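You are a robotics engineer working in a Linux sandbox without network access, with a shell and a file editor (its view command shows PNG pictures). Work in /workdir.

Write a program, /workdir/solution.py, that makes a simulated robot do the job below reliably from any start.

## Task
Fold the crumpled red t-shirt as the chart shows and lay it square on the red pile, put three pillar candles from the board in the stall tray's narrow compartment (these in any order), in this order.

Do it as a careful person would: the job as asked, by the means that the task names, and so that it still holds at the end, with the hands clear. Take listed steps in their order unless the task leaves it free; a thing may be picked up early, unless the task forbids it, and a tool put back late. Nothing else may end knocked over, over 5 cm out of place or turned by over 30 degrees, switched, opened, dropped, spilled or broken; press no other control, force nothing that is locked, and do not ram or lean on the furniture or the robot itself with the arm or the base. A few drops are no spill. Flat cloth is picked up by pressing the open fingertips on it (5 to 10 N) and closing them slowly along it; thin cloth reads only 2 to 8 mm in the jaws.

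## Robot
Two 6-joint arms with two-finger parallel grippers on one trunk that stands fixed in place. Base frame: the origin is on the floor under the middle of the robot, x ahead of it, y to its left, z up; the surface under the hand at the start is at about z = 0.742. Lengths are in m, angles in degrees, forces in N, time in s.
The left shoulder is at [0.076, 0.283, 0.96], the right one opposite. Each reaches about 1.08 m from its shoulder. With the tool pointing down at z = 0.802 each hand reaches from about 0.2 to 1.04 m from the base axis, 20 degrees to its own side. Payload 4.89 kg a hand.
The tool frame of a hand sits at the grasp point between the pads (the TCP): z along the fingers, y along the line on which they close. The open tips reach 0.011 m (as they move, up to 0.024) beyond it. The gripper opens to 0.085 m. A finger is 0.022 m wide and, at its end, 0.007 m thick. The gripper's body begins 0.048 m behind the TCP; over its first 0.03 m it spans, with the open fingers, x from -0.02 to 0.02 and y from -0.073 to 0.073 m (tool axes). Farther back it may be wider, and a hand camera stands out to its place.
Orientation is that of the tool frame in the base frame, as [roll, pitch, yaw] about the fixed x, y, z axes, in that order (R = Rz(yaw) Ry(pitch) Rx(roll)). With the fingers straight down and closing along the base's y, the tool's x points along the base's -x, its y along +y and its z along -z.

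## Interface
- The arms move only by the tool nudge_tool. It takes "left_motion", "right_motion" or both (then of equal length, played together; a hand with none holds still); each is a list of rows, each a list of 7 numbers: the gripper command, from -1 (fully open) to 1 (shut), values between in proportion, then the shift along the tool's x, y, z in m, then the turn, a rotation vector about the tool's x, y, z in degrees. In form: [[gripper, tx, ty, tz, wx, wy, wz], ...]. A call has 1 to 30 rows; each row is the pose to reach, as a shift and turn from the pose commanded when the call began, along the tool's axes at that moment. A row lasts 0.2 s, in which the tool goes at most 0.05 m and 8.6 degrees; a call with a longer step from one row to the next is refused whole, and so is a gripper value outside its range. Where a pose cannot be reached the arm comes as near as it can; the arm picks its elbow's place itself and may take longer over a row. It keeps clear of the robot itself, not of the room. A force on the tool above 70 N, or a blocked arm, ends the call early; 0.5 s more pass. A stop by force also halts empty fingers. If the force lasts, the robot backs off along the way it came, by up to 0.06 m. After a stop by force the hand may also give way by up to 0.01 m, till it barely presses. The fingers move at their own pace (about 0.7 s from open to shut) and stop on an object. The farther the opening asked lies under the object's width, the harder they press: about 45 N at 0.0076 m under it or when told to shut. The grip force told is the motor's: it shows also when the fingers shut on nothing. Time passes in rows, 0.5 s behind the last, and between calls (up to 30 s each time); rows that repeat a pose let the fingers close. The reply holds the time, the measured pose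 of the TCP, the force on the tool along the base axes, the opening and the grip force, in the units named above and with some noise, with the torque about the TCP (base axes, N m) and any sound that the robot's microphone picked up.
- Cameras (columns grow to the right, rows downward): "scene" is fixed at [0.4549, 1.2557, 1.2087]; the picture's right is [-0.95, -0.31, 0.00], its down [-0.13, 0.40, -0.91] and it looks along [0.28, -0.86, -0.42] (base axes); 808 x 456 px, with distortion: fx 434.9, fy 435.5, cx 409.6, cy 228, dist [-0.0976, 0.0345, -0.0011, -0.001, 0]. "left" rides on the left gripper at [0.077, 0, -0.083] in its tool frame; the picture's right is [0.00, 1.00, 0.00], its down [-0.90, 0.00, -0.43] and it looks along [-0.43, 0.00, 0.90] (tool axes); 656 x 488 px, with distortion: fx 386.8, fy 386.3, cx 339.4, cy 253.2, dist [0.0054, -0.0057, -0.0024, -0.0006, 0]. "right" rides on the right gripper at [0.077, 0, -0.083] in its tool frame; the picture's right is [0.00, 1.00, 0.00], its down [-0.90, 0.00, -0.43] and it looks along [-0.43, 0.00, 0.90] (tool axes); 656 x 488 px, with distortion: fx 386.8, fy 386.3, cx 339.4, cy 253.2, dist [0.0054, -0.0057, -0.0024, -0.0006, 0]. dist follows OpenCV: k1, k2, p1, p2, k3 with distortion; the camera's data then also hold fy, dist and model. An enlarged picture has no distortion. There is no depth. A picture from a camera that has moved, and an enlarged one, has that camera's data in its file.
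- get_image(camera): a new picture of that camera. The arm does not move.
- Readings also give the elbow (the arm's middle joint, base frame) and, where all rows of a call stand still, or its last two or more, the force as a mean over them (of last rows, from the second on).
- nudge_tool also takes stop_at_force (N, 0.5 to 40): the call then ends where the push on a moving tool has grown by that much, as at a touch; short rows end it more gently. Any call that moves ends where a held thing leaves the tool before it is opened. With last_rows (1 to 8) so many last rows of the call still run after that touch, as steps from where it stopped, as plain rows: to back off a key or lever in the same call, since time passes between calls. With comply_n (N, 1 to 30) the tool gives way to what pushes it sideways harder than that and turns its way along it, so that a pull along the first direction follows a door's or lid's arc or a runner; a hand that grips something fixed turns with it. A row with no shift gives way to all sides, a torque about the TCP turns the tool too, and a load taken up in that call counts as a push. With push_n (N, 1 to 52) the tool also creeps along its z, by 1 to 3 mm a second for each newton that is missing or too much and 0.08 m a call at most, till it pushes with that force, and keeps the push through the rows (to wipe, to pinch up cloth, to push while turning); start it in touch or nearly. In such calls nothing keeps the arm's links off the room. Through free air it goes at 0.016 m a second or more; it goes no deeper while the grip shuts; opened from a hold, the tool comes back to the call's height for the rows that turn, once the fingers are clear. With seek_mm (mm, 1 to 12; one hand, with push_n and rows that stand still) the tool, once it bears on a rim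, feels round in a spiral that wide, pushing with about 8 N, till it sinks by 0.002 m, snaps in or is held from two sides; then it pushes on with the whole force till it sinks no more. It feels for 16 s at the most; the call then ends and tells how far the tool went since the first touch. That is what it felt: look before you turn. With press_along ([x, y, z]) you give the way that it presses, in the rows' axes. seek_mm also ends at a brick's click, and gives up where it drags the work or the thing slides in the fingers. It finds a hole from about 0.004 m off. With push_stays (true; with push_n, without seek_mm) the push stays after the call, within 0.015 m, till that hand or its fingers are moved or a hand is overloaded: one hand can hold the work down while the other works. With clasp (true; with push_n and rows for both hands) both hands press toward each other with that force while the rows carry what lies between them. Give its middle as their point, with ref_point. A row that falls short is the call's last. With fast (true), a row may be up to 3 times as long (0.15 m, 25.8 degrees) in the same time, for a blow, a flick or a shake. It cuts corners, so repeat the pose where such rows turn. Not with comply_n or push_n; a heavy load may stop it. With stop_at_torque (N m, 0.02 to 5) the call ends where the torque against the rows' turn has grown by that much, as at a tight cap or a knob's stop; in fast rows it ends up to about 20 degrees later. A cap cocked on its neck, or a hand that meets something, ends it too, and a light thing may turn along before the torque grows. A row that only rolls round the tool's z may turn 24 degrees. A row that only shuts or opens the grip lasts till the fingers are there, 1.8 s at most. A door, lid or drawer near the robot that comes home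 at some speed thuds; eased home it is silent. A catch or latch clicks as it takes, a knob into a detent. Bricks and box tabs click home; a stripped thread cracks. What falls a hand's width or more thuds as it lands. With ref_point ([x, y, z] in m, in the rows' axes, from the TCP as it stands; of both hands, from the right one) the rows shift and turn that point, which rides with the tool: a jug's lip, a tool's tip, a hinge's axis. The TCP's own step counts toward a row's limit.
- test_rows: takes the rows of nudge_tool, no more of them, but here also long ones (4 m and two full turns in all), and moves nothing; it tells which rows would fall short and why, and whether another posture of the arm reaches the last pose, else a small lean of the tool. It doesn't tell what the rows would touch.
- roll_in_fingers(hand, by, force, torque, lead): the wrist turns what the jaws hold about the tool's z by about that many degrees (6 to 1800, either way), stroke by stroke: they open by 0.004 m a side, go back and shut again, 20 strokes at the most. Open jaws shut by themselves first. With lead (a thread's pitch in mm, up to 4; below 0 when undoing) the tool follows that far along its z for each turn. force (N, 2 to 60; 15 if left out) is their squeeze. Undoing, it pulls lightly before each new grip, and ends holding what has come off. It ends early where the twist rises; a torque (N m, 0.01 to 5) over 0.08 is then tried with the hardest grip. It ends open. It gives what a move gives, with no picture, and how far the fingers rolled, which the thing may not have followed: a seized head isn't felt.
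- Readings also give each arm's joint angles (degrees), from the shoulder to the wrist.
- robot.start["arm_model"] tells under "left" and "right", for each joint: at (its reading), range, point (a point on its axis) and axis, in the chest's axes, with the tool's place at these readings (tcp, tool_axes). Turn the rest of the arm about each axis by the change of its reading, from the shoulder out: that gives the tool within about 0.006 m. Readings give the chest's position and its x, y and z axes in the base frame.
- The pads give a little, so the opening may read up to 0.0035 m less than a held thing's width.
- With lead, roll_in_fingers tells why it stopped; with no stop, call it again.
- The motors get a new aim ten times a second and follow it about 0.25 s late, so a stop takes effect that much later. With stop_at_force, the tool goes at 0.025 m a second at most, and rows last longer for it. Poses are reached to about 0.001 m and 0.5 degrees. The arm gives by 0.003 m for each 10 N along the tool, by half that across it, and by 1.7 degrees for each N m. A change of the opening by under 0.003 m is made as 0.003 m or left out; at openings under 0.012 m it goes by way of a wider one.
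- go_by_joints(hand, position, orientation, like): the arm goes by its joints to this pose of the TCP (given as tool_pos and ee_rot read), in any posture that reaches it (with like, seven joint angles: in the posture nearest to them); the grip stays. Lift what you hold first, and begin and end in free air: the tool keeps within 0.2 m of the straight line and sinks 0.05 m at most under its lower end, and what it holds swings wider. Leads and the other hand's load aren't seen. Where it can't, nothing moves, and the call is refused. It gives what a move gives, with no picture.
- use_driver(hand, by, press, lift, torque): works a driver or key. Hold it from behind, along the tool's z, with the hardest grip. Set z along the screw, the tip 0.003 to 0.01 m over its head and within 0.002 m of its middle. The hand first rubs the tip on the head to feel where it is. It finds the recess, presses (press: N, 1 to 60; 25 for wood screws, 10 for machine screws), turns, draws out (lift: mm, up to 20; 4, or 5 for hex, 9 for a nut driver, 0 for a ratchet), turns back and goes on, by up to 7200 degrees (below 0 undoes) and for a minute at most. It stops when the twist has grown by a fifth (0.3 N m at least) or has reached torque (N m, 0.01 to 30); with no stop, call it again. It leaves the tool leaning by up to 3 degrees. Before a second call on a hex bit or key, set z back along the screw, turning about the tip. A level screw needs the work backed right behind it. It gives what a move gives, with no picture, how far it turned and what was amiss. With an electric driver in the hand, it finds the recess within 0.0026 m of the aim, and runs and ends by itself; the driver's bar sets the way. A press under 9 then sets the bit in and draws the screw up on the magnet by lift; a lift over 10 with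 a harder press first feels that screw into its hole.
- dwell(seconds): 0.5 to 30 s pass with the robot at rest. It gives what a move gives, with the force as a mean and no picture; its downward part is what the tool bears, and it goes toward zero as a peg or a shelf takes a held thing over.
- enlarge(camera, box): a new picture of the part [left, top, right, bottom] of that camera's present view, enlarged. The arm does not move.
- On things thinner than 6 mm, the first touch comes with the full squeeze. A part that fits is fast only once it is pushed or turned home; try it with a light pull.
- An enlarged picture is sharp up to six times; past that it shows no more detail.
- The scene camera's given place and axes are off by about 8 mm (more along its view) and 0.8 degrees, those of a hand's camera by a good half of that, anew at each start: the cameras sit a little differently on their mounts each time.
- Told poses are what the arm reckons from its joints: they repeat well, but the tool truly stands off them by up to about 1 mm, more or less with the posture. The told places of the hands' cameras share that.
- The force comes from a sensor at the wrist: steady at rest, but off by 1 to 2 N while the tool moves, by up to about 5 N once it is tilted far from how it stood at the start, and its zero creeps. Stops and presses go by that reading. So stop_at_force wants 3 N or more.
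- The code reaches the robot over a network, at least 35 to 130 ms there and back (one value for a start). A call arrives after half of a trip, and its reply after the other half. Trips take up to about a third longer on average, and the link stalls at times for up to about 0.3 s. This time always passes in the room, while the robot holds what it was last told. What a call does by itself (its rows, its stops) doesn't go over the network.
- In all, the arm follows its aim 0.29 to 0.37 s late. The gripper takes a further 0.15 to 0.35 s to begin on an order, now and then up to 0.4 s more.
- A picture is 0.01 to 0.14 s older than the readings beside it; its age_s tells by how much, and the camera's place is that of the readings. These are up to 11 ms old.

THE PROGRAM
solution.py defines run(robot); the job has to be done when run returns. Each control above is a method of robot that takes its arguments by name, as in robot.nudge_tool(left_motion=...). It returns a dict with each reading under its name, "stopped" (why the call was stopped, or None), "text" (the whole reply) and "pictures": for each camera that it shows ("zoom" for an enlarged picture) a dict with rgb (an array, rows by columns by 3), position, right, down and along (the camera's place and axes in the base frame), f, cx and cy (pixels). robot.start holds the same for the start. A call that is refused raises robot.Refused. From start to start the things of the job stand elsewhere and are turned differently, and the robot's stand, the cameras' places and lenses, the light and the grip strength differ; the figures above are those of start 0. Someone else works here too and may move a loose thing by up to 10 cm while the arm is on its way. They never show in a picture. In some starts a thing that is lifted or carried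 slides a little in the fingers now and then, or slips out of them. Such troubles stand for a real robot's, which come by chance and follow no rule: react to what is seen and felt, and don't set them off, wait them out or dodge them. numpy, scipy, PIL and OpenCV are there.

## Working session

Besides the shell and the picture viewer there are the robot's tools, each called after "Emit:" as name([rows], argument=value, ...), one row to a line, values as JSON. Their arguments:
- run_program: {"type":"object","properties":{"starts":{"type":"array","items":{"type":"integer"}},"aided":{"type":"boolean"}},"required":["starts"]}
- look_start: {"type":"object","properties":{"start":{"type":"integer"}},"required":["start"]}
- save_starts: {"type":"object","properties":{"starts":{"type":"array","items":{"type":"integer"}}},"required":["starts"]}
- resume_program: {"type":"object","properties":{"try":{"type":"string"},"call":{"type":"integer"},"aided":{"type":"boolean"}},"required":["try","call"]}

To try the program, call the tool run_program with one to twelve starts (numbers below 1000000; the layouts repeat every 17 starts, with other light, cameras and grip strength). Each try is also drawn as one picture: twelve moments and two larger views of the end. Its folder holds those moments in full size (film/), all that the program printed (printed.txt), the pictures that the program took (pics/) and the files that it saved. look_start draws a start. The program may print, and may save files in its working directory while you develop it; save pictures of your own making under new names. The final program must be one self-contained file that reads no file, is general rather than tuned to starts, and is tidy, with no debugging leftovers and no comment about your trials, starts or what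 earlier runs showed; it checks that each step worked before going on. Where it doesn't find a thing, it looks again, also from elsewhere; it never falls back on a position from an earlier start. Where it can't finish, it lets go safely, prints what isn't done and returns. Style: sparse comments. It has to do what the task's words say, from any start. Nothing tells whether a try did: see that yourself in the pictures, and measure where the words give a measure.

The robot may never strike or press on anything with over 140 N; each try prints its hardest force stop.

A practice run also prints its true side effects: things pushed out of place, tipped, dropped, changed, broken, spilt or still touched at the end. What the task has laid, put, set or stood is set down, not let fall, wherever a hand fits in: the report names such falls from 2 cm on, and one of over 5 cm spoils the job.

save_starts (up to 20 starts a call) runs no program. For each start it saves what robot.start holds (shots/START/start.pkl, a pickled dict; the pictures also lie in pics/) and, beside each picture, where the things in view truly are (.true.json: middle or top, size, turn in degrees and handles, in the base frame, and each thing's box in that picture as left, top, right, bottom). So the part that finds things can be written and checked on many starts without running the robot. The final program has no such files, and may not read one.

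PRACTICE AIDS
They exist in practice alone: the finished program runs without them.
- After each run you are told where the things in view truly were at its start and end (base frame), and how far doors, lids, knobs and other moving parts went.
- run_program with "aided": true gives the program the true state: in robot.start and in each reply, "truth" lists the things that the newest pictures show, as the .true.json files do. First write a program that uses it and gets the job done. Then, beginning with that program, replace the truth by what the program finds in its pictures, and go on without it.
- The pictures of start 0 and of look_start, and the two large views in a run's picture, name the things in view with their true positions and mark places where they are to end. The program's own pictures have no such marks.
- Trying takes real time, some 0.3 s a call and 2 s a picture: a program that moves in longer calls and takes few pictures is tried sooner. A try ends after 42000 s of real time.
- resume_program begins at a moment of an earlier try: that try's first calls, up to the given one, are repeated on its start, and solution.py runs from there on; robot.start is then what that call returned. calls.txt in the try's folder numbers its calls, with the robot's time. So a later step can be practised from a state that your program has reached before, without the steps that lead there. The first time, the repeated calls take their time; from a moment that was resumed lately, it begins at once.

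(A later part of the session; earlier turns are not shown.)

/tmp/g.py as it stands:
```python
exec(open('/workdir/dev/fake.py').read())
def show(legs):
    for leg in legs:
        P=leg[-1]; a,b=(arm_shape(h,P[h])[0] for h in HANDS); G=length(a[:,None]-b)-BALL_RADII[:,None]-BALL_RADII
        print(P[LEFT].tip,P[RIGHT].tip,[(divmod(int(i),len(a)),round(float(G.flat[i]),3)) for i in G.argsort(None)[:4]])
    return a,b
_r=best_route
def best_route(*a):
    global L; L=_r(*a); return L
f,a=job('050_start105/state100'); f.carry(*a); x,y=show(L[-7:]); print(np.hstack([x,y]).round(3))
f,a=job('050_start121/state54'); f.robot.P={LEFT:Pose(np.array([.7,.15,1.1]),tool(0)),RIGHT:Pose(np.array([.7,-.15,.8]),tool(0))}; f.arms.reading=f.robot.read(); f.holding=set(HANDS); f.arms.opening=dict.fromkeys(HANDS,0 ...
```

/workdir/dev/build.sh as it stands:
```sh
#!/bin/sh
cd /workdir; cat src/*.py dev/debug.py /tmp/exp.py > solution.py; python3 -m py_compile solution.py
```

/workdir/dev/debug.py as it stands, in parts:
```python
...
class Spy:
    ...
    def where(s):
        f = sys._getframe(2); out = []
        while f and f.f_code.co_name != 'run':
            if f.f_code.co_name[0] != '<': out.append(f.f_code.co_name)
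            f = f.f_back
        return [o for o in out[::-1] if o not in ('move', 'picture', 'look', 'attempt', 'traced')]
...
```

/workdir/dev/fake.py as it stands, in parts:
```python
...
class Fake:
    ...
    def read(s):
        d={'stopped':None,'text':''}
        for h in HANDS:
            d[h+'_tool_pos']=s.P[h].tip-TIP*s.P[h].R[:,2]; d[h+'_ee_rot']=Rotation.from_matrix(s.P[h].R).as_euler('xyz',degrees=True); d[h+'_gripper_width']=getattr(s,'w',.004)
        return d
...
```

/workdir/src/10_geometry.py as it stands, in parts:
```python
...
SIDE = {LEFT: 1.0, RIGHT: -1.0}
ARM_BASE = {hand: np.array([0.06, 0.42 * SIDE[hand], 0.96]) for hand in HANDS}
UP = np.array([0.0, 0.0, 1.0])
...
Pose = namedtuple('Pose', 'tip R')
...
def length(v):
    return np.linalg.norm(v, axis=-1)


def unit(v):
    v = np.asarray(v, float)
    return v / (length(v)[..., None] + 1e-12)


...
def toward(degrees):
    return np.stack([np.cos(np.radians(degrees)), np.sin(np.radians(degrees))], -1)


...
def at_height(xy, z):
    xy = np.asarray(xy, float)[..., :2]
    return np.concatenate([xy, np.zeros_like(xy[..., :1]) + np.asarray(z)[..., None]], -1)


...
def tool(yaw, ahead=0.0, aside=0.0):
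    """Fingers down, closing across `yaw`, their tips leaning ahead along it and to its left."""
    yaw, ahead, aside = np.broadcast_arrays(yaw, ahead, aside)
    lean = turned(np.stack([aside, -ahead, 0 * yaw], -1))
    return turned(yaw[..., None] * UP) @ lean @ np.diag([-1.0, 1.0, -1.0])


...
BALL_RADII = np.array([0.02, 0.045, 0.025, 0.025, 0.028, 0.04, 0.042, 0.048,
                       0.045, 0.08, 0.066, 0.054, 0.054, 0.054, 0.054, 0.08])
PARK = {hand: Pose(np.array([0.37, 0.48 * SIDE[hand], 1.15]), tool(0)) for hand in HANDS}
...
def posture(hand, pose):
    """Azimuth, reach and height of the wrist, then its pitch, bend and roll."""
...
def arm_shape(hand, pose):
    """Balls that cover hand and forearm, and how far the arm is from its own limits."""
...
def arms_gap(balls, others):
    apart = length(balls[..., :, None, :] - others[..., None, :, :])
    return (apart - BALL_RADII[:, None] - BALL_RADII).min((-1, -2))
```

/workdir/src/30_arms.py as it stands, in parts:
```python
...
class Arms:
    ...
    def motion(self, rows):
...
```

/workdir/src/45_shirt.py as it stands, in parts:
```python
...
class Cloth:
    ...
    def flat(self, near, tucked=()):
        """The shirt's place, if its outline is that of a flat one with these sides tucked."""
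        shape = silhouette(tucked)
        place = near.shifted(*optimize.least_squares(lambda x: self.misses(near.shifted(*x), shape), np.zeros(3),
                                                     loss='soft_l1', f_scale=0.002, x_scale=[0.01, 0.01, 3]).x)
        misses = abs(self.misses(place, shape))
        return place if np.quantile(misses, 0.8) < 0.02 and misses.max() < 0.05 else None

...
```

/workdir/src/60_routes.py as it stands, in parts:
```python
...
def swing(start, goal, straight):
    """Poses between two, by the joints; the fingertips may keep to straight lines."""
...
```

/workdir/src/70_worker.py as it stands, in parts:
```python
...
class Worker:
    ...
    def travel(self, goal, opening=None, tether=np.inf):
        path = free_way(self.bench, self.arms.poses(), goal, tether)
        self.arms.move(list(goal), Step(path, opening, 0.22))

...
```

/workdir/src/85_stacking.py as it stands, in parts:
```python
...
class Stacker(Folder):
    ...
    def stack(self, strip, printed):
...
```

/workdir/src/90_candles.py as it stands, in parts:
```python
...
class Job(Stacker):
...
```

```bash
cd /workdir && grep -h -i "meet" runs/*/log.txt runs/*/printed.txt 2>/dev/null | cut -c1-420 | head -40; python3 - <<'E'
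import pickle
d=pickle.load(open('shots/0/start.pkl','rb'))
print(d['arm_model']['left'])
E
```

```text
left hand would fall short: row 6, 7, 8 (row 6: the arm would meet the robot's body; short by 0.016 m and 3.0 degrees; no clear posture reaches the last pose from here; it does with the tool turned by [0.0, 15.0, 0.0] degrees about the base axes)
left hand would fall short: row 7, 8 (row 7: the arm would meet the robot's body; short by 0.011 m and 0.0 degrees; no clear posture reaches the last pose from here; it does with the tool turned by [0.0, 15.0, 0.0] degrees about the base axes)
[move] t=240.2 real=107 stop=None l: p=[0.4946, 0.4601, 0.825] F=[2.1, -2.4, 0.9] w=0.0043 g=25.0 ["left hand out of reach, approached as far as the arm can: row 4 (row 4: the arm would meet the robot's body; short by 0.007 m and 1.0 degrees)"]
[move] t=242.0 real=143 stop=None l: p=[0.4944, 0.46, 0.8251] F=[0.9, -2.7, 0.9] w=0.04 g=0.0 ["left hand out of reach, approached as far as the arm can: row 2 (row 2: the arm would meet the robot's body; short by 0.013 m and 0.0 degrees)"]
left hand would fall short: row 1, 2, 3 (row 1: the arm would meet the robot's body; short by 0.133 m and 21.0 degrees; another posture of the arm reaches the last pose)
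left hand would fall short: row 1, 2, 3 (row 1: the arm would meet the robot's body; short by 0.129 m and 16.0 degrees; another posture of the arm reaches the last pose)
left hand would fall short: row 1, 2, 3 (row 1: the arm would meet the robot's body; short by 0.123 m and 12.0 degrees; another posture of the arm reaches the last pose)
left hand would fall short: row 1, 2, 3 (row 1: the arm would meet the robot's body; short by 0.116 m and 8.0 degrees; another posture of the arm reaches the last pose)
left hand would fall short: row 1, 2, 3 (row 1: the arm would meet the robot's body; short by 0.108 m and 4.0 degrees; no clear posture reaches the last pose from here; it does with the tool turned by [1.0, 15.0, -1.0] degrees about the base axes)
left hand would fall short: row 1, 2, 3 (row 1: the arm would meet the robot's body; short by 0.092 m and 0.0 degrees; no clear posture reaches the last pose from here; it does with the tool turned by [1.0, 15.0, -1.0] degrees about the base axes)
[move] t=188.3 real=42 stop=None l: p=[0.3467, 0.2606, 0.8718] F=[0.5, -1.3, -0.4] w=0.0601 g=0.1 r: p=[0.3399, 0.0214, 0.8584] F=[-0.6, -0.4, 0.4] w=0.0605 g=0.1 ["left hand out of reach, approached as far as the arm can: row 2 (row 2: the arm would meet the robot's body; short by 0.017 m and 0.0 degrees)"]
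[move] t=191.0 real=45 stop=None l: p=[0.3465, 0.2604, 0.8719] F=[0.6, -1.3, -0.4] w=0.0 g=20.1 r: p=[0.3406, 0.0341, 0.8381] F=[-0.4, -1.1, 0.1] w=0.0 g=20.1 ["left hand out of reach, approached as far as the arm can: row 1 (row 1: the arm would meet the robot's body; short by 0.029 m and 1.0 degrees)"]
{'stopped': None, 'text': "left hand would fall short: row 1 (row 1: the arm would meet the robot's body; short by 0.16 m and 36.0 degrees; no clear posture reaches the last pose from here; it does with the tool turned by [-17.0, 7.0, -24.0] degrees about the base axes)", 'left hand would fall short': "row 1 (row 1: the arm would meet the robot's body; short by 0.16 m and 36.0 degrees; no clear posture reaches the la
{'stopped': None, 'text': 'left hand would fall short: row 1 (row 1: the arm would meet the other arm; short by 0.004 m and 0.0 degrees; another posture of the arm reaches the last pose)', 'left hand would fall short': 'row 1 (row 1: the arm would meet the other arm; short by 0.004 m and 0.0 degrees; another posture of the arm reaches the last pose)', 'truth': [{'name': 'red t-shirt', 'centre': [0.846, -0.015, 0.769]
{'stopped': None, 'text': 'left hand would fall short: row 1 (row 1: the arm would meet the other arm; short by 0.085 m and 22.0 degrees; another posture of the arm reaches the last pose)\nright hand would fall short: row 1 (row 1: the arm would meet the other arm; short by 0.053 m and 3.0 degrees; another posture of the arm reaches the last pose)', 'left hand would fall short': 'row 1 (row 1: the arm would meet the 
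{'stopped': None, 'text': 'left hand would fall short: row 1 (row 1: the arm would meet the other arm; short by 0.021 m and 4.0 degrees; another posture of the arm reaches the last pose)\nright hand would fall short: row 1 (row 1: the arm would meet the other arm; short by 0.053 m and 6.0 degrees; another posture of the arm reaches the last pose)', 'left hand would fall short': 'row 1 (row 1: the arm would meet the o
{'stopped': None, 'text': 'left hand would fall short: row 1 (row 1: the arm would meet the other arm; short by 0.023 m and 2.0 degrees; another posture of the arm reaches the last pose)\nright hand would fall short: row 1 (row 1: the arm would meet the other arm; short by 0.011 m and 2.0 degrees; another posture of the arm reaches the last pose)', 'left hand would fall short': 'row 1 (row 1: the arm would meet the o
{'stopped': None, 'text': "left hand would fall short: row 1 (row 1: the arm would meet the robot's body; short by 0.029 m and 7.0 degrees; no clear posture reaches the last pose from here; it does with the tool turned by [4.0, 15.0, 0.0] degrees about the base axes)", 'left hand would fall short': "row 1 (row 1: the arm would meet the robot's body; short by 0.029 m and 7.0 degrees; no clear posture reaches the last 
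{'stopped': None, 'text': 'left hand would fall short: row 1 (row 1: the arm would meet the other arm; short by 0.037 m and 4.0 degrees; another posture of the arm reaches the last pose)\nright hand would fall short: row 1 (row 1: the arm would meet the other arm; short by 0.017 m and 5.0 degrees; another posture of the arm reaches the last pose)', 'left hand would fall short': 'row 1 (row 1: the arm would meet the o
{'stopped': None, 'text': 'left hand would fall short: row 1 (row 1: the arm would meet the other arm; short by 0.132 m and 1.0 degrees; another posture of the arm reaches the last pose)\nright hand would fall short: row 1 (row 1: the arm would meet the other arm; short by 0.049 m and 15.0 degrees; another posture of the arm reaches the last pose)', 'left hand would fall short': 'row 1 (row 1: the arm would meet the 
{'stopped': None, 'text': "right hand would fall short: row 1 (row 1: the arm would meet the robot's body; short by 0.145 m and 23.0 degrees; no clear posture reaches the last pose from here; it does with the tool turned by [-3.0, 12.0, 8.0] degrees about the base axes)", 'right hand would fall short': "row 1 (row 1: the arm would meet the robot's body; short by 0.145 m and 23.0 degrees; no clear posture reaches the 
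{'stopped': None, 'text': 'left hand would fall short: row 1 (row 1: the arm would meet the other arm; short by 0.059 m and 2.0 degrees; another posture of the arm reaches the last pose)\nright hand would fall short: row 1 (row 1: the arm would meet the other arm; short by 0.035 m and 6.0 degrees; another posture of the arm reaches the last pose)', 'left hand would fall short': 'row 1 (row 1: the arm would meet the o
{'stopped': None, 'text': 'left hand would fall short: row 1 (row 1: the arm would meet the other arm; short by 0.126 m and 7.0 degrees; another posture of the arm reaches the last pose)\nright hand would fall short: row 1 (row 1: the arm would meet the other arm; short by 0.046 m and 19.0 degrees; another posture of the arm reaches the last pose)', 'left hand would fall short': 'row 1 (row 1: the arm would meet the 
{'stopped': None, 'text': 'left hand would fall short: row 1 (row 1: the arm would meet the other arm; short by 0.009 m and 2.0 degrees; another posture of the arm reaches the last pose)', 'left hand would fall short': 'row 1 (row 1: the arm would meet the other arm; short by 0.009 m and 2.0 degrees; another posture of the arm reaches the last pose)', 'truth': [{'name': 'red t-shirt', 'centre': [0.814, -0.25, 0.769],
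{'stopped': None, 'text': 'left hand would fall short: row 1 (row 1: the arm would meet the other arm; short by 0.25 m and 51.0 degrees; no clear posture reaches the last pose from here)', 'left hand would fall short': 'row 1 (row 1: the arm would meet the other arm; short by 0.25 m and 51.0 degrees; no clear posture reaches the last pose from here)', 'truth': [{'name': 'red t-shirt', 'centre': [0.814, -0.25, 0.769],
{'stopped': None, 'text': 'left hand would fall short: row 1 (row 1: the arm would meet the other arm; short by 0.073 m and 6.0 degrees; another posture of the arm reaches the last pose)\nright hand would fall short: row 1 (row 1: the arm would meet the other arm; short by 0.035 m and 11.0 degrees; another posture of the arm reaches the last pose)', 'left hand would fall short': 'row 1 (row 1: the arm would meet the 
{'stopped': None, 'text': 'left hand would fall short: row 1 (row 1: the arm would meet the other arm; short by 0.03 m and 6.0 degrees; another posture of the arm reaches the last pose)\nright hand would fall short: row 1 (row 1: the arm would meet the other arm; short by 0.033 m and 5.0 degrees; another posture of the arm reaches the last pose)', 'left hand would fall short': 'row 1 (row 1: the arm would meet the ot
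{'stopped': None, 'text': 'left hand would fall short: row 1 (row 1: the arm would meet the other arm; short by 0.01 m and 3.0 degrees; another posture of the arm reaches the last pose)\nright hand would fall short: row 1 (row 1: the arm would meet the other arm; short by 0.022 m and 4.0 degrees; another posture of the arm reaches the last pose)', 'left hand would fall short': 'row 1 (row 1: the arm would meet the ot
{'stopped': None, 'text': "left hand would fall short: row 1 (row 1: the arm would meet the robot's body; short by 0.172 m and 59.0 degrees; no clear posture reaches the last pose from here; it does with the tool turned by [-12.0, -2.0, -8.0] degrees about the base axes)", 'left hand would fall short': "row 1 (row 1: the arm would meet the robot's body; short by 0.172 m and 59.0 degrees; no clear posture reaches the 
{'stopped': None, 'text': "left hand would fall short: row 1 (row 1: the arm would meet the robot's body; short by 0.044 m and 9.0 degrees; no clear posture reaches the last pose from here; it does with the tool turned by [-15.0, -2.0, -3.0] degrees about the base axes)", 'left hand would fall short': "row 1 (row 1: the arm would meet the robot's body; short by 0.044 m and 9.0 degrees; no clear posture reaches the la
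{'stopped': None, 'text': "left hand would fall short: row 1 (row 1: the arm would meet the robot's body; short by 0.042 m and 5.0 degrees; another posture of the arm reaches the last pose)", 'left hand would fall short': "row 1 (row 1: the arm would meet the robot's body; short by 0.042 m and 5.0 degrees; another posture of the arm reaches the last pose)", 'truth': [{'name': 'red t-shirt', 'centre': [0.814, -0.25, 0
{'stopped': None, 'text': 'left hand would fall short: row 1 (row 1: the arm would meet the other arm; short by 0.062 m and 5.0 degrees; another posture of the arm reaches the last pose)\nright hand would fall short: row 1 (row 1: the arm would meet the other arm; short by 0.042 m and 5.0 degrees; another posture of the arm reaches the last pose)', 'left hand would fall short': 'row 1 (row 1: the arm would meet the o
{'stopped': None, 'text': "left hand would fall short: row 1 (row 1: the arm would meet the robot's body; short by 0.043 m and 6.0 degrees; no clear posture reaches the last pose from here; it does with the tool turned by [-7.0, 13.0, -4.0] degrees about the base axes)", 'left hand would fall short': "row 1 (row 1: the arm would meet the robot's body; short by 0.043 m and 6.0 degrees; no clear posture reaches the las
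{'stopped': None, 'text': "left hand would fall short: row 1 (row 1: the arm would meet the robot's body; short by 0.092 m and 20.0 degrees; no clear posture reaches the last pose from here; it does with the tool turned by [3.0, 9.0, 11.0] degrees about the base axes)", 'left hand would fall short': "row 1 (row 1: the arm would meet the robot's body; short by 0.092 m and 20.0 degrees; no clear posture reaches the las
{'stopped': None, 'text': 'left hand would fall short: row 1 (row 1: the arm would meet the other arm; short by 0.005 m and 1.0 degrees; another posture of the arm reaches the last pose)', 'left hand would fall short': 'row 1 (row 1: the arm would meet the other arm; short by 0.005 m and 1.0 degrees; another posture of the arm reaches the last pose)', 'truth': [{'name': 'red t-shirt', 'centre': [0.814, -0.25, 0.771],
{'stopped': None, 'text': 'left hand would fall short: row 1 (row 1: the arm would meet the other arm; short by 0.096 m and 16.0 degrees; another posture of the arm reaches the last pose)\nright hand would fall short: row 1 (row 1: the arm would meet the other arm; short by 0.131 m and 27.0 degrees; another posture of the arm reaches the last pose)', 'left hand would fall short': 'row 1 (row 1: the arm would meet the
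{'stopped': None, 'text': "right hand would fall short: row 1 (row 1: the arm would meet the robot's body; short by 0.013 m and 3.0 degrees; no clear posture reaches the last pose from here; it does with the tool turned by [0.0, 15.0, -1.0] degrees about the base axes)", 'right hand would fall short': "row 1 (row 1: the arm would meet the robot's body; short by 0.013 m and 3.0 degrees; no clear posture reaches the la
  [stack/carry/release] t=288.1 real=1610 l: p=[0.4588, 0.5341, 0.833] F=[-0.1, 0.8, 0.3] w=0.0205 r: p=[0.455, 0.3785, 0.8263] F=[1.6, -1.4, -0.8] w=0.0195 right hand out of reach, approached as far as the arm can: row 3 (row 3: the arm would meet the other arm; short by 0.004 m and 0.0 degrees)
  [unfurl/draw/release] t=172.2 real=1027 l: p=[0.46, -0.156, 0.9108] F=[-0.9, 0.6, 0.3] w=0.0504 r: p=[0.9262, -0.4095, 0.9112] F=[1.2, 0.2, -0.1] w=0.0496 left hand out of reach, approached as far as the arm can: row 5 (row 5: the arm would meet the other arm; short by 0.014 m and 0.0 degrees)
[move] t=12.0 real=47 stop=None l: p=[0.6967, -0.2397, 0.7921] F=[-4.1, 3.1, -6.3] w=0.0598 g=0.0 ['left hand out of reach, approached as far as the arm can: row 11 (row 11: the arm would meet the other arm; short by 0.029 m and 0.0 degrees)', 'stops so far: 1, the hardest at 70 N']
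{'at': [-6.58, -7.62, 0.0, 108.27, 100.65, 89.98, -6.54], 'range': [[-170.0, 170.0], [-95.0, 112.0], [0.0, 0.0], [2.0, 164.0], [-66.0, 273.0], [-170.0, 170.0], [-175.0, 175.0]], 'point': [[0.06, 0.42, 0.0], [0.0758, 0.2829, 0.0], [0.0758, 0.2829, 0.0], [0.0049, 0.4066, 0.4213], [0.3876, 0.4508, 0.3488], [0.4021, 0.3246, 0.3488], [0.5014, 0.336, 0.2487]], 'axis': [[0.0, 0.0, -1.0], [-0.1147, 0.9934, 0.0], [0.0, 0.0, 0.0], [-0.1147, 0.9934, 0.0], [0.1147, -0.9934, 0.0], [0.9934, 0.1147, -0.0002], [0.0001, 0.0004, 1.0]], 'slides': [False, False, False, False, False, False, False], 'tcp': [0.5014, 0.336, 0.1067], 'tool_axes': [[-1.0, -0.0007, 0.0001], [-0.0007, 1.0, -0.0004], [-0.0001, -0.0004, -1.0]]}
```

View /workdir/start0/pics/000_scene.png

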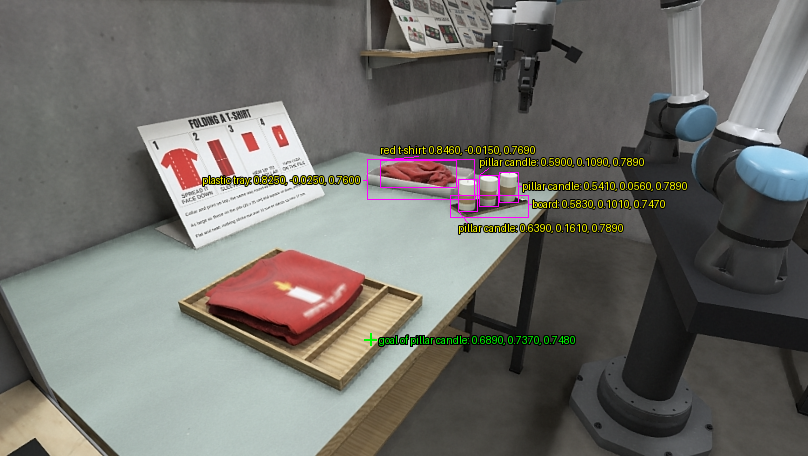

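```bash
cd /workdir && cat dev/load.py | head -8; cat > /tmp/gen.py <<'E'
exec(open('/workdir/dev/fake.py').read())
rng=np.random.default_rng(1); S=[]
def ok(path): 
    poses = {h: Pose(*map(np.array, zip(*(s[h] for s in path)))) for h in HANDS}
    (a,ma),(b,mb)=(arm_shape(h,poses[h]) for h in HANDS); return arms_gap(a,b),np.minimum(ma,mb)
while len(S)<900:
    mid=np.array([rng.uniform(.38,.95),rng.uniform(-.5,.6),rng.uniform(.76,1.1)]); hd=rng.normal(0,30); half=rng.choice([.03,.05,.1,.2])
    if half>.07: hd=rng.uniform(-90,90)
    yaw=hd+rng.choice([0,90])
    P={h:Pose(mid+SIDE[h]*half*at_height(toward(hd+90),0)+UP*rng.choice([0,0,0,.15]),tool(yaw+rng.choice([0,180])+rng.normal(0,15),*rng.normal(0,20,2))) for h in HANDS}
    h=HANDS[rng.integers(2)]; d=unit(SIDE[h]*np.array([0,1.,0])+.6*unit(P[h].tip-mid))
    line=[{**P,h:Pose(P[h].tip+s*d,P[h].R)} for s in np.arange(.4,-.1,-.01)]
    g,m=ok(line)
    if g.min()>-.04 or g[0]<.13: continue
    i1=np.argmax(g<-.04); i0=np.where(g[:i1]>.13)[0][-1]
    if m[i0:i1+1].min()<.02: continue
    way=swing(dict(PARK),line[i0],True); g2,m2=ok(way)
    if g2.min()<.11 or m2.min()<.01: continue
    S.append((h,[{k:tuple(v) for k,v in s.items()} for s in way[2::3]+[line[i1]]]))
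pickle.dump(S,open('/workdir/dev/pairs.pkl','wb'))
E
time python3 /tmp/gen.py
cat > /tmp/exp.py <<'E'
def main(robot):
    job=Job(robot); job.travel(dict(PARK),0.03); out=[]
    for h,rows in pickle.load(open('/workdir/dev/pairs.pkl','rb')):
        rows=[({k:Pose(*v) for k,v in s.items()},job.arms.opening) for s in rows]
        try: out.append(robot.r.test_rows(**job.arms.motion(rows))['text'])
        except robot.Refused as e: out.append('REF '+str(e))
    pickle.dump(out,open('out.pkl','wb'))
E
dev/build.sh
```

```text
import glob,pickle,sys,os,time,re,json
for _f in sorted(glob.glob('/workdir/src/*.py')): exec(compile(open(_f).read(),_f,'exec'))
np.set_printoptions(precision=4, suppress=True, linewidth=200)
def pics(run): return [pickle.load(open(f,'rb')) for f in sorted(glob.glob(run+'/p[0-9]*.pkl'))]
def runs(*pat): return sorted([r for p in pat for r in glob.glob(f'/workdir/runs/{p}'+('' if '_' in p else '_*'))],key=lambda r:int(r.split('start')[-1]))
def truth(P):
    T={}
    for p in P:
real	0m16.002s
user	0m16.105s
sys	0m0.077s
```

Emit:
run_program(starts=[3])

```text
start 3: the program ran to its end; ended at 48 s after 901 calls; force stops 0; side effects: none; picture: runs/051_start3/film.png
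truly, at the start (base frame, m): red t-shirt middle [0.814, -0.25, 0.769], its own corners (two of the hem, then the upper outer ends) [[0.799, -0.33, 0.747], [0.701, -0.188, 0.747], [0.83, -0.183, 0.747], [0.83, -0.269, 0.747]], the middle of its top edge [0.832, -0.18, 0.748], 19% lying open; pillar candle middle [0.458, -0.192, 0.788], turned 88.0 degrees; stall tray's narrow compartment top [0.419, 0.458, 0.748], turned -89.0 degrees; pillar candle middle [0.53, -0.194, 0.788], turned 88.0 degrees; pillar candle middle [0.386, -0.19, 0.788], turned 88.0 degrees; board middle [0.468, -0.192, 0.746], turned 88.0 degrees; plastic tray middle [0.796, -0.266, 0.76], turned -82.0 degrees; folded red t-shirt middle [0.594, 0.46, 0.779], turned -89.0 degrees
truly, at the end (base frame, m): red t-shirt middle [0.814, -0.25, 0.769], its own corners (two of the hem, then the upper outer ends) [[0.799, -0.33, 0.747], [0.701, -0.188, 0.747], [0.83, -0.183, 0.747], [0.83, -0.269, 0.747]], the middle of its top edge [0.832, -0.18, 0.748], 19% lying open; pillar candle middle [0.458, -0.192, 0.788], turned 88.0 degrees; stall tray's narrow compartment top [0.419, 0.458, 0.748], turned -89.0 degrees; pillar candle middle [0.53, -0.194, 0.788], turned 88.0 degrees; pillar candle middle [0.386, -0.19, 0.788], turned 88.0 degrees
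```

```bash
cd /workdir && cat > /tmp/fit.py <<'E'
exec(open('/workdir/dev/fake.py').read())
from collections import Counter,defaultdict
S=pickle.load(open('dev/pairs.pkl','rb')); O=pickle.load(open('runs/051_start3/out.pkl','rb'))
C=[];cn=Counter()
for (h,rows),t in zip(S,O):
    m=re.search(h+r' hand would fall short: row 6 \(row 6: the arm would meet the other arm; short by ([\d.]+) m',t)
    if not m: cn[re.sub(r'[\d.]+','',t)[:90]]+=1; continue
    a,b=rows[-2][h][0],rows[-1][h][0]; P={k:Pose(*v) for k,v in rows[-1].items()}; P[h]=Pose(b+unit(a-b)*float(m[1]),P[h].R); C.append(P)
poses = {h: Pose(*map(np.array, zip(*(s[h] for s in C)))) for h in HANDS}
if __name__=='__main__':
  print(cn.most_common(6),len(C))
  a,b=(arm_shape(h,poses[h])[0] for h in HANDS); G=length(a[:,:,None]-b[:,None])-BALL_RADII[:,None]-BALL_RADII
  g=G.min((1,2)); print(np.quantile(g,[0,.02,.1,.25,.5,.75,.9,.98,1])); D=defaultdict(list)
  for x in G: D[tuple(sorted(divmod(int(x.argmin()),len(x))))].append(x.min())
  for k in sorted(D):
    if len(D[k])>5 or max(D[k])>.05: print(k,len(D[k]),np.quantile(D[k],[0,.1,.5,.9,1]).round(3))
E
python3 /tmp/fit.py
```

```text
[('every row is in reach', 301), ('right hand would fall short: row ,  (row : joint  at its end ( is at the shoulder); short ', 10), ('left hand would fall short: row ,  (row : joint  at its end ( is at the shoulder); short b', 3), ("right hand would fall short: row ,  (row : the arm would meet the robot's body; short by  ", 1)] 585
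[-0.0444 -0.0392 -0.0287 -0.015  -0.0068  0.0016  0.0081  0.0254  0.0873]
(1, 1) 27 [-0.043 -0.041 -0.032 -0.015 -0.01 ]
(1, 2) 13 [-0.041 -0.039 -0.028 -0.016 -0.002]
(1, 3) 8 [-0.044 -0.041 -0.035 -0.018 -0.017]
(1, 4) 19 [-0.039 -0.039 -0.032 -0.013 -0.01 ]
(1, 6) 12 [-0.021 -0.014 -0.001  0.012  0.013]
(1, 7) 22 [-0.03  -0.011  0.003  0.011  0.013]
(1, 8) 6 [-0.017 -0.015 -0.     0.013  0.015]
(2, 3) 9 [-0.035 -0.033 -0.028 -0.002 -0.   ]
(2, 4) 6 [-0.034 -0.033 -0.025 -0.019 -0.017]
(2, 5) 6 [-0.028 -0.027 -0.01  -0.004 -0.002]
(2, 6) 8 [-0.025 -0.019  0.005  0.008  0.012]
(2, 7) 15 [-0.009 -0.009 -0.002  0.01   0.01 ]
(3, 4) 7 [-0.036 -0.035 -0.026 -0.016 -0.012]
(3, 6) 7 [-0.026 -0.016  0.002  0.006  0.008]
(3, 7) 20 [-0.014 -0.006 -0.001  0.009  0.012]
(4, 5) 26 [-0.039 -0.037 -0.025 -0.015 -0.004]
(4, 6) 7 [-0.014 -0.014 -0.008 -0.002  0.003]
(4, 7) 49 [-0.024 -0.021 -0.011 -0.003  0.004]
(4, 8) 17 [-0.021 -0.016 -0.006  0.001  0.012]
(5, 7) 19 [-0.004  0.001  0.008  0.012  0.023]
(5, 8) 10 [-0.004 -0.002  0.003  0.011  0.013]
(5, 15) 1 [0.058 0.058 0.058 0.058 0.058]
(6, 7) 41 [-0.011 -0.008 -0.001  0.005  0.006]
(6, 8) 16 [-0.006 -0.005 -0.     0.013  0.021]
(7, 7) 82 [-0.015 -0.013 -0.008 -0.002  0.006]
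(7, 8) 75 [-0.013 -0.01  -0.004  0.008  0.018]
(7, 9) 7 [-0.016 -0.016 -0.001  0.024  0.041]
(7, 15) 9 [0.002 0.031 0.049 0.067 0.087]
```

```bash
cd /workdir && ls runs/050_start105 | head -80 | tr '\n' ' '; tail -4 runs/050_start105/calls.txt | cut -c1-1500; grep -n -B12 -A3 "meet" runs/050_start105/log.txt | cut -c1-260; python3 /tmp/g.py | head -9
```

```text
calls.txt film film.png log.txt p001.pkl p002.pkl p003.pkl p004.pkl p005.pkl p006.pkl p007.pkl p008.pkl p009.pkl p010.pkl p011.pkl p012.pkl p013.pkl p014.pkl p015.pkl p016.pkl p017.pkl p018.pkl p019.pkl p020.pkl p021.pkl p022.pkl p023.pkl p024.pkl p025.pkl p026.pkl p027.pkl p028.pkl p029.pkl p030.pkl p031.pkl p032.pkl p033.pkl p034.pkl pics printed.txt solution.py state100.pkl state21.pkl state35.pkl state43.pkl state54.pkl state65.pkl state76.pkl state87.pkl state98.pkl 106 281.6 s nudge_tool
107 286.1 s nudge_tool
108 288.1 s nudge_tool
109 289.3 s dwell
136-STEP stack call 98 t=257.5 Place(xy=array([0.881, 0.118]), heading=np.float64(13.582763109617748)) Place(xy=array([0.719, 0.071]), heading=np.float64(16.390490495664572))
137-  [see_stall/overlook/travel] t=260.6 real=1404 l: p=[0.6159, 0.4634, 1.1943] F=[1.0, 0.2, -0.2] w=0.0851 r: p=[0.3697, -0.48, 1.1735] F=[0.3, 0.3, -0.2] w=0.0848
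138-pic 34 left place_shirt/stack/see_stall/overlook []
139-STEP carry call 100 t=260.6 Place(xy=array([0.66 , 0.065]), heading=np.float64(13.582763109617748)) Place(xy=array([0.593, 0.458]), heading=np.float64(0.012228928869562087)) 0.047
140-  route l: yaw -76 leans [0, 0, 0, 0, 0, 0, 0, 0, 10, 20, 20, 20, 10] r: yaw -256 leans [0, 0, 10, 22, 36, 50, 42, 28, 32, 41, 41, 41, 32]
141-  [carry/pinch/travel] t=268.9 real=1413 l: p=[0.6404, 0.1396, 0.8249] F=[0.0, 0.3, -0.2] w=0.0465 r: p=[0.6767, -0.01, 0.825] F=[-0.1, 0.1, 0.6] w=0.0459
142-  [carry/pinch/follow] t=270.1 real=1417 l: p=[0.6415, 0.1386, 0.7644] F=[0.2, 0.2, 0.8] w=0.0465 r: p=[0.6785, -0.0095, 0.7647] F=[0.3, 0.7, 0.3] w=0.0459
143-  [stack/carry/pinch] t=271.4 real=1431 l: p=[0.6417, 0.1384, 0.7612] F=[0.22, 0.06, 1.51] w=0.0465 r: p=[0.6787, -0.0089, 0.7613] F=[-0.26, 0.45, 3.09] w=0.0459
144-  [stack/carry/pinch] t=274.6 real=1473 l: p=[0.6424, 0.1386, 0.7634] F=[0.38, 1.21, 6.43] w=0.0079 r: p=[0.6784, -0.0083, 0.7631] F=[1.25, 1.21, 6.06] w=0.0043
145-  [stack/carry/follow] t=277.8 real=1506 l: p=[0.6434, 0.1386, 1.1036] F=[0.5, 0.2, 0.1] w=0.0076 r: p=[0.6761, -0.0101, 1.1043] F=[0.8, 0.0, -0.4] w=0.004
146-  [stack/carry/follow] t=281.6 real=1540 l: p=[0.7324, 0.5341, 1.1042] F=[0.5, 0.0, -0.1] w=0.0073 r: p=[0.7169, 0.371, 1.0962] F=[1.7, -2.2, -1.3] w=0.004
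147-  [stack/carry/follow] t=286.1 real=1592 l: p=[0.4749, 0.5335, 0.8209] F=[0.7, 0.9, 1.3] w=0.0073 r: p=[0.4697, 0.3784, 0.8168] F=[2.3, -1.3, 0.0] w=0.0036
148:  [stack/carry/release] t=288.1 real=1610 l: p=[0.4588, 0.5341, 0.833] F=[-0.1, 0.8, 0.3] w=0.0205 r: p=[0.455, 0.3785, 0.8263] F=[1.6, -1.4, -0.8] w=0.0195 right hand out of reach, approached as far as the arm can: row 3 (row 3: the arm would meet the oth
149-  [stack/carry/release] t=289.3 real=1610
150-NOTE a pose was not reached ['place_shirt', 'traced', 'stack', 'traced', 'carry', 'release', 'move'] t=289.3
151-CRASH Traceback (most recent call last):
[0.7329 0.534  0.9979] [0.7329 0.382  0.9979] [((1, 1), 0.104), ((1, 0), 0.11), ((3, 1), 0.121), ((0, 0), 0.123)]
[0.6489 0.534  0.9729] [0.6489 0.382  0.9729] [((1, 1), 0.091), ((1, 0), 0.105), ((3, 1), 0.109), ((5, 1), 0.11)]
[0.5789 0.534  0.9079] [0.5789 0.382  0.9079] [((8, 7), 0.057), ((8, 6), 0.071), ((1, 1), 0.077), ((9, 7), 0.079)]
[0.5089 0.534  0.8329] [0.5089 0.382  0.8329] [((8, 7), 0.045), ((8, 6), 0.06), ((9, 7), 0.061), ((1, 1), 0.077)]
[0.4839 0.534  0.7979] [0.4839 0.382  0.7979] [((8, 7), 0.042), ((9, 7), 0.056), ((8, 6), 0.057), ((9, 6), 0.076)]
[0.4589 0.534  0.8179] [0.4589 0.382  0.8179] [((8, 7), 0.038), ((9, 7), 0.049), ((8, 6), 0.053), ((9, 6), 0.071)]
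[0.4529 0.534  0.9099] [0.4529 0.382  0.9099] [((8, 7), 0.044), ((8, 6), 0.058), ((9, 7), 0.058), ((9, 6), 0.075)]
[[ 0.449  0.534  0.932  0.442  0.378  0.929]
 [ 0.439  0.534  0.988  0.414  0.369  0.977]
```

```bash
cd /workdir && cp dev/pairs.pkl dev/pairs1.pkl && python3 - <<'E'
s=open('/tmp/gen.py').read()
s=s.replace("    if m[i0:i1+1].min()<.02: continue\n","""    if m[i0:i1+1].min()<.02: continue
    a,b=(arm_shape(k,line[np.argmax(g<.03)][k])[0] for k in HANDS); G=length(a[:,None]-b)-BALL_RADII[:,None]-BALL_RADII
    if min(G[9:].min(),G[:,9:].min())>G.min()+.02: continue
""").replace('rng.choice([.03,.05,.1,.2])','rng.choice([.03,.05,.08,.1,.2])').replace('default_rng(1)','default_rng(2)').replace('<900','<700')
open('/tmp/gen2.py','w').write(s)
E
time python3 /tmp/gen2.py
```

```text
real	2m16.036s
user	2m16.035s
sys	0m0.091s
```

Emit:
run_program(starts=[3])

```text
start 3: the program ran to its end; ended at 38 s after 701 calls; force stops 0; side effects: none; picture: runs/052_start3/film.png
truly, at the start (base frame, m): red t-shirt middle [0.814, -0.25, 0.769], its own corners (two of the hem, then the upper outer ends) [[0.799, -0.33, 0.747], [0.701, -0.188, 0.747], [0.83, -0.183, 0.747], [0.83, -0.269, 0.747]], the middle of its top edge [0.832, -0.18, 0.748], 19% lying open; pillar candle middle [0.458, -0.192, 0.788], turned 88.0 degrees; stall tray's narrow compartment top [0.419, 0.458, 0.748], turned -89.0 degrees; pillar candle middle [0.53, -0.194, 0.788], turned 88.0 degrees; pillar candle middle [0.386, -0.19, 0.788], turned 88.0 degrees; board middle [0.468, -0.192, 0.746], turned 88.0 degrees; plastic tray middle [0.796, -0.266, 0.76], turned -82.0 degrees; folded red t-shirt middle [0.594, 0.46, 0.779], turned -89.0 degrees
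truly, at the end (base frame, m): red t-shirt middle [0.814, -0.25, 0.769], its own corners (two of the hem, then the upper outer ends) [[0.799, -0.33, 0.747], [0.701, -0.188, 0.747], [0.83, -0.183, 0.747], [0.83, -0.269, 0.747]], the middle of its top edge [0.832, -0.18, 0.748], 19% lying open; pillar candle middle [0.458, -0.192, 0.788], turned 88.0 degrees; stall tray's narrow compartment top [0.419, 0.458, 0.748], turned -89.0 degrees; pillar candle middle [0.53, -0.194, 0.788], turned 88.0 degrees; pillar candle middle [0.386, -0.19, 0.788], turned 88.0 degrees
```

```bash
cd /workdir && sed -i "s#^S=pickle.*#S=pickle.load(open('dev/pairs1.pkl','rb'))+pickle.load(open('dev/pairs.pkl','rb')); O=pickle.load(open('runs/051_start3/out.pkl','rb'))+pickle.load(open('runs/052_start3/out.pkl','rb'))#" /tmp/fit.py && python3 /tmp/fit.py
```

```text
[('every row is in reach', 315), ('right hand would fall short: row ,  (row : joint  at its end ( is at the shoulder); short ', 24), ('left hand would fall short: row ,  (row : joint  at its end ( is at the shoulder); short b', 16), ('left hand would fall short: row ,  (row : the arm would meet the other arm; short by  m an', 6), ('left hand would fall short: row  (row : the arm would meet the other arm; short by  m and ', 3), ("right hand would fall short: row ,  (row : the arm would meet the robot's body; short by  ", 2)] 1231
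[-0.0444 -0.0369 -0.0221 -0.0098 -0.001   0.0079  0.0151  0.0545  0.1272]
(0, 4) 6 [-0.021 -0.019 -0.016 -0.006 -0.001]
(0, 8) 9 [-0.005  0.003  0.011  0.041  0.049]
(1, 1) 27 [-0.043 -0.041 -0.032 -0.015 -0.01 ]
(1, 2) 15 [-0.041 -0.039 -0.028 -0.017 -0.002]
(1, 3) 14 [-0.044 -0.04  -0.03  -0.012 -0.007]
(1, 4) 22 [-0.039 -0.038 -0.026 -0.002  0.008]
(1, 6) 12 [-0.021 -0.014 -0.001  0.012  0.013]
(1, 7) 24 [-0.03  -0.01   0.003  0.011  0.013]
(1, 8) 18 [-0.017 -0.015  0.001  0.015  0.015]
(2, 2) 8 [-0.031 -0.028 -0.002  0.     0.001]
(2, 3) 12 [-0.036 -0.035 -0.025 -0.003 -0.   ]
(2, 4) 7 [-0.034 -0.033 -0.023 -0.009  0.003]
(2, 5) 7 [-0.028 -0.027 -0.013 -0.004 -0.002]
(2, 6) 10 [-0.025 -0.017  0.004  0.007  0.012]
(2, 7) 17 [-0.009 -0.009 -0.002  0.01   0.01 ]
(2, 8) 11 [-0.005 -0.     0.005  0.02   0.024]
(2, 15) 3 [0.054 0.062 0.097 0.098 0.098]
(3, 4) 8 [-0.036 -0.035 -0.025 -0.009 -0.   ]
(3, 6) 10 [-0.026 -0.011  0.003  0.005  0.008]
(3, 7) 21 [-0.014 -0.006 -0.001  0.01   0.014]
(3, 8) 8 [-0.002 -0.002  0.005  0.039  0.098]
(3, 15) 3 [0.046 0.049 0.058 0.113 0.126]
(4, 5) 31 [-0.039 -0.036 -0.022 -0.008  0.005]
(4, 6) 12 [-0.017 -0.015 -0.008 -0.002  0.003]
(4, 7) 52 [-0.024 -0.021 -0.011 -0.003  0.004]
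(4, 8) 50 [-0.021 -0.014 -0.001  0.007  0.014]
(4, 9) 18 [-0.036 -0.026 -0.009  0.013  0.127]
(4, 15) 10 [0.021 0.023 0.038 0.058 0.105]
(5, 7) 23 [-0.004  0.     0.006  0.013  0.023]
(5, 8) 35 [-0.004  0.     0.007  0.02   0.026]
(5, 15) 2 [0.058 0.058 0.06  0.062 0.062]
(6, 7) 60 [-0.011 -0.006 -0.001  0.004  0.006]
(6, 8) 106 [-0.031 -0.006  0.002  0.014  0.051]
(6, 9) 13 [-0.018 -0.015  0.005  0.015  0.016]
(6, 15) 13 [0.015 0.024 0.053 0.063 0.124]
(7, 7) 94 [-0.015 -0.013 -0.008  0.001  0.009]
(7, 8) 239 [-0.033 -0.008  0.006  0.013  0.031]
(7, 9) 55 [-0.038 -0.027 -0.009  0.008  0.115]
(7, 12) 8 [-0.009 -0.009 -0.002  0.004  0.007]
(7, 15) 61 [-0.007  0.027  0.043  0.06   0.102]
(8, 9) 15 [-0.033 -0.027 -0.007  0.004  0.017]
(8, 10) 19 [-0.014 -0.005  0.003  0.007  0.011]
```

```bash
cd /workdir && cat > /tmp/fit2.py <<'E'
__name__='x'; exec(open('/tmp/fit.py').read())
def shape(h,P):
    b=arm_shape(h,P)[0]; inward=unit(b[...,8,:]-b[...,10,:]); elbow=b[...,15,:]-.12*inward
    ex=[elbow+.138*inward+f*(ARM_BASE[h]-elbow) for f in (0,.17,.34,.51,.68)]
    return np.concatenate([b[...,:15,:],np.stack([elbow+.03*inward]+ex,-2)],-2)
R=np.r_[BALL_RADII[:15],.075,.09,.07,.07,.07,.07]
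a,b=(shape(h,poses[h]) for h in HANDS); Dd=length(a[:,:,None]-b[:,None])
def rep(R):
  G=Dd-R[:,None]-R
  g=G.min((1,2)); print(np.quantile(g,[0,.02,.1,.25,.5,.75,.9,.98,1])); D=defaultdict(list)
  for x in G: D[tuple(sorted(divmod(int(x.argmin()),len(x))))].append(x.min())
  for k in sorted(D):
    if max(D[k])>.018 or k[1]>14: print(k,len(D[k]),np.quantile(D[k],[0,.1,.5,.9,1]).round(3))
  return g
g=rep(R)
def res(r):
    g=(Dd-r[:,None]-r).min((1,2)); return np.r_[np.where(g>0,5*g,g),(r-R)*.5]
r=optimize.least_squares(res,R,loss='soft_l1',f_scale=.03).x; print(r.round(3)); g=rep(r)
for i in g.argsort()[-6:]:
    G=Dd[i]-r[:,None]-r; print(g[i].round(3),[(divmod(int(j),len(r)),round(float(G.flat[j]),3)) for j in G.argsort(None)[:4]],[posture(h,C[i][h]).round(1) for h in HANDS])
E
python3 /tmp/fit2.py
```

```text
[-0.0444 -0.0372 -0.0236 -0.0109 -0.0019  0.006   0.0118  0.0204  0.0341]
(0, 7) 3 [0.006 0.008 0.013 0.017 0.018]
(0, 8) 7 [-0.005  0.001  0.01   0.017  0.021]
(0, 18) 1 [0.007 0.007 0.007 0.007 0.007]
(0, 19) 1 [-0.008 -0.008 -0.008 -0.008 -0.008]
(0, 20) 3 [-0.04  -0.038 -0.029 -0.015 -0.011]
(1, 18) 1 [-0.006 -0.006 -0.006 -0.006 -0.006]
(1, 19) 3 [-0.031 -0.027 -0.013  0.001  0.005]
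(2, 8) 11 [-0.005 -0.     0.005  0.02   0.024]
(2, 16) 1 [0.028 0.028 0.028 0.028 0.028]
(2, 18) 2 [-0.004 -0.002  0.005  0.013  0.015]
(2, 19) 2 [-0.017 -0.016 -0.014 -0.011 -0.01 ]
(2, 20) 1 [-0.008 -0.008 -0.008 -0.008 -0.008]
(3, 16) 1 [0.023 0.023 0.023 0.023 0.023]
(3, 18) 3 [-0.024 -0.02  -0.005  0.004  0.006]
(3, 19) 2 [-0.017 -0.015 -0.009 -0.004 -0.002]
(3, 20) 1 [0.02 0.02 0.02 0.02 0.02]
(4, 16) 4 [-0.007 -0.005  0.003  0.008  0.008]
(4, 17) 4 [-0.     0.     0.002  0.008  0.01 ]
(4, 18) 2 [-0.02  -0.02  -0.019 -0.018 -0.018]
(4, 19) 6 [-0.031 -0.031 -0.028  0.011  0.016]
(5, 7) 23 [-0.004  0.     0.006  0.013  0.023]
(5, 8) 35 [-0.004  0.     0.007  0.02   0.026]
(5, 16) 1 [0.034 0.034 0.034 0.034 0.034]
(5, 18) 2 [-0.005 -0.004 -0.003 -0.001 -0.001]
(6, 8) 104 [-0.031 -0.006  0.001  0.014  0.025]
(6, 16) 4 [-0.004 -0.001  0.01   0.022  0.026]
(6, 17) 4 [0.014 0.017 0.025 0.029 0.03 ]
(6, 18) 3 [-0.003 -0.003 -0.     0.004  0.005]
(7, 8) 238 [-0.033 -0.008  0.006  0.013  0.028]
(7, 16) 32 [-0.021 -0.015  0.012  0.021  0.025]
(7, 17) 5 [0.008 0.01  0.019 0.025 0.027]
(7, 18) 6 [-0.028 -0.028 -0.012  0.004  0.004]
(7, 19) 1 [-0.022 -0.022 -0.022 -0.022 -0.022]
(7, 20) 3 [-0.015 -0.015 -0.014  0.002  0.006]
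(8, 16) 1 [-0.006 -0.006 -0.006 -0.006 -0.006]
(8, 20) 4 [-0.011 -0.009 -0.     0.014  0.02 ]
[0.029 0.039 0.027 0.024 0.02  0.048 0.045 0.049 0.056 0.056 0.067 0.053 0.057 0.047 0.054 0.075 0.109 0.092 0.064 0.052 0.065]
[-0.0452 -0.0354 -0.023  -0.0156 -0.0086 -0.0028  0.0012  0.007   0.0158]
(0, 19) 1 [0.001 0.001 0.001 0.001 0.001]
(0, 20) 4 [-0.045 -0.042 -0.03  -0.019 -0.016]
(1, 17) 1 [-0. -0. -0. -0. -0.]
(2, 16) 1 [0.007 0.007 0.007 0.007 0.007]
(2, 17) 1 [-0.014 -0.014 -0.014 -0.014 -0.014]
(2, 18) 1 [-0.012 -0.012 -0.012 -0.012 -0.012]
(2, 20) 1 [-0.006 -0.006 -0.006 -0.006 -0.006]
(3, 16) 1 [0.004 0.004 0.004 0.004 0.004]
(3, 17) 1 [0.005 0.005 0.005 0.005 0.005]
(4, 16) 4 [-0.018 -0.017 -0.009 -0.004 -0.004]
(4, 17) 5 [-0.023 -0.02  -0.013 -0.007 -0.004]
(4, 19) 3 [-0.006 -0.005 -0.005 -0.003 -0.003]
(4, 20) 1 [-0.003 -0.003 -0.003 -0.003 -0.003]
(5, 16) 1 [0.007 0.007 0.007 0.007 0.007]
(5, 17) 6 [-0.027 -0.022 -0.009 -0.001  0.003]
(5, 18) 1 [0.003 0.003 0.003 0.003 0.003]
(6, 16) 3 [-0.016 -0.015 -0.009  0.001  0.003]
(6, 17) 7 [-0.015 -0.015 -0.011 -0.     0.001]
(7, 16) 36 [-0.042 -0.03  -0.008 -0.     0.004]
(7, 17) 11 [-0.016 -0.014 -0.005 -0.001  0.003]
(7, 18) 3 [-0.024 -0.024 -0.023 -0.023 -0.023]
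(7, 19) 1 [-0.006 -0.006 -0.006 -0.006 -0.006]
(7, 20) 1 [-0.011 -0.011 -0.011 -0.011 -0.011]
(8, 16) 5 [-0.044 -0.041 -0.03  -0.008 -0.006]
(8, 20) 5 [-0.017 -0.015 -0.009  0.007  0.014]
(16, 16) 1 [-0.025 -0.025 -0.025 -0.025 -0.025]
0.013 [((7, 1), 0.013), ((7, 5), 0.014), ((8, 2), 0.025), ((8, 5), 0.026)] [array([-22.5,   0.5,   0.3,  -4.1,  24.6,  88.5]), array([ 33.4,   0.4,   0.4,  14.6, -13.2, -16.2])]
0.013 [((5, 7), 0.013), ((1, 7), 0.028), ((2, 7), 0.032), ((6, 7), 0.042)] [array([-28.6,   0.4,   0.6, -12.6,  31.2,  75.6]), array([ 35.9,   0.5,   0.4, -18.7,  -6.8, -35.9])]
0.014 [((8, 20), 0.014), ((7, 8), 0.019), ((7, 20), 0.031), ((3, 3), 0.05)] [array([ -63.1,    0.7,    0.1,   -5.7,   31.4, -106. ]), array([-35.3,   0.2,   0.1,  -5.9,  29.6, 131.2])]
0.015 [((10, 4), 0.015), ((10, 5), 0.017), ((10, 3), 0.021), ((10, 1), 0.032)] [array([-41.5,   0.7,   0.2, -26.6,  -0. ,  36.1]), array([ 14.1,   0.6,   0.3,  -1.4,   3.8, 117.9])]
0.015 [((5, 7), 0.015), ((1, 7), 0.018), ((3, 7), 0.037), ((2, 7), 0.04)] [array([-9.9,  0.2,  0.5, 10.1, 17.5, 71.4]), array([ 48.6,   0.6,   0.3,  -4.7,  -8. , -24.4])]
0.016 [((7, 8), 0.016), ((6, 8), 0.021), ((5, 8), 0.049), ((7, 9), 0.066)] [array([-33.9,   0.4,   0.5,  -3. ,  49.4, -41.8]), array([  28.9,    0.6,    0.5,  -26.3,  -11.1, -152.5])]
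```

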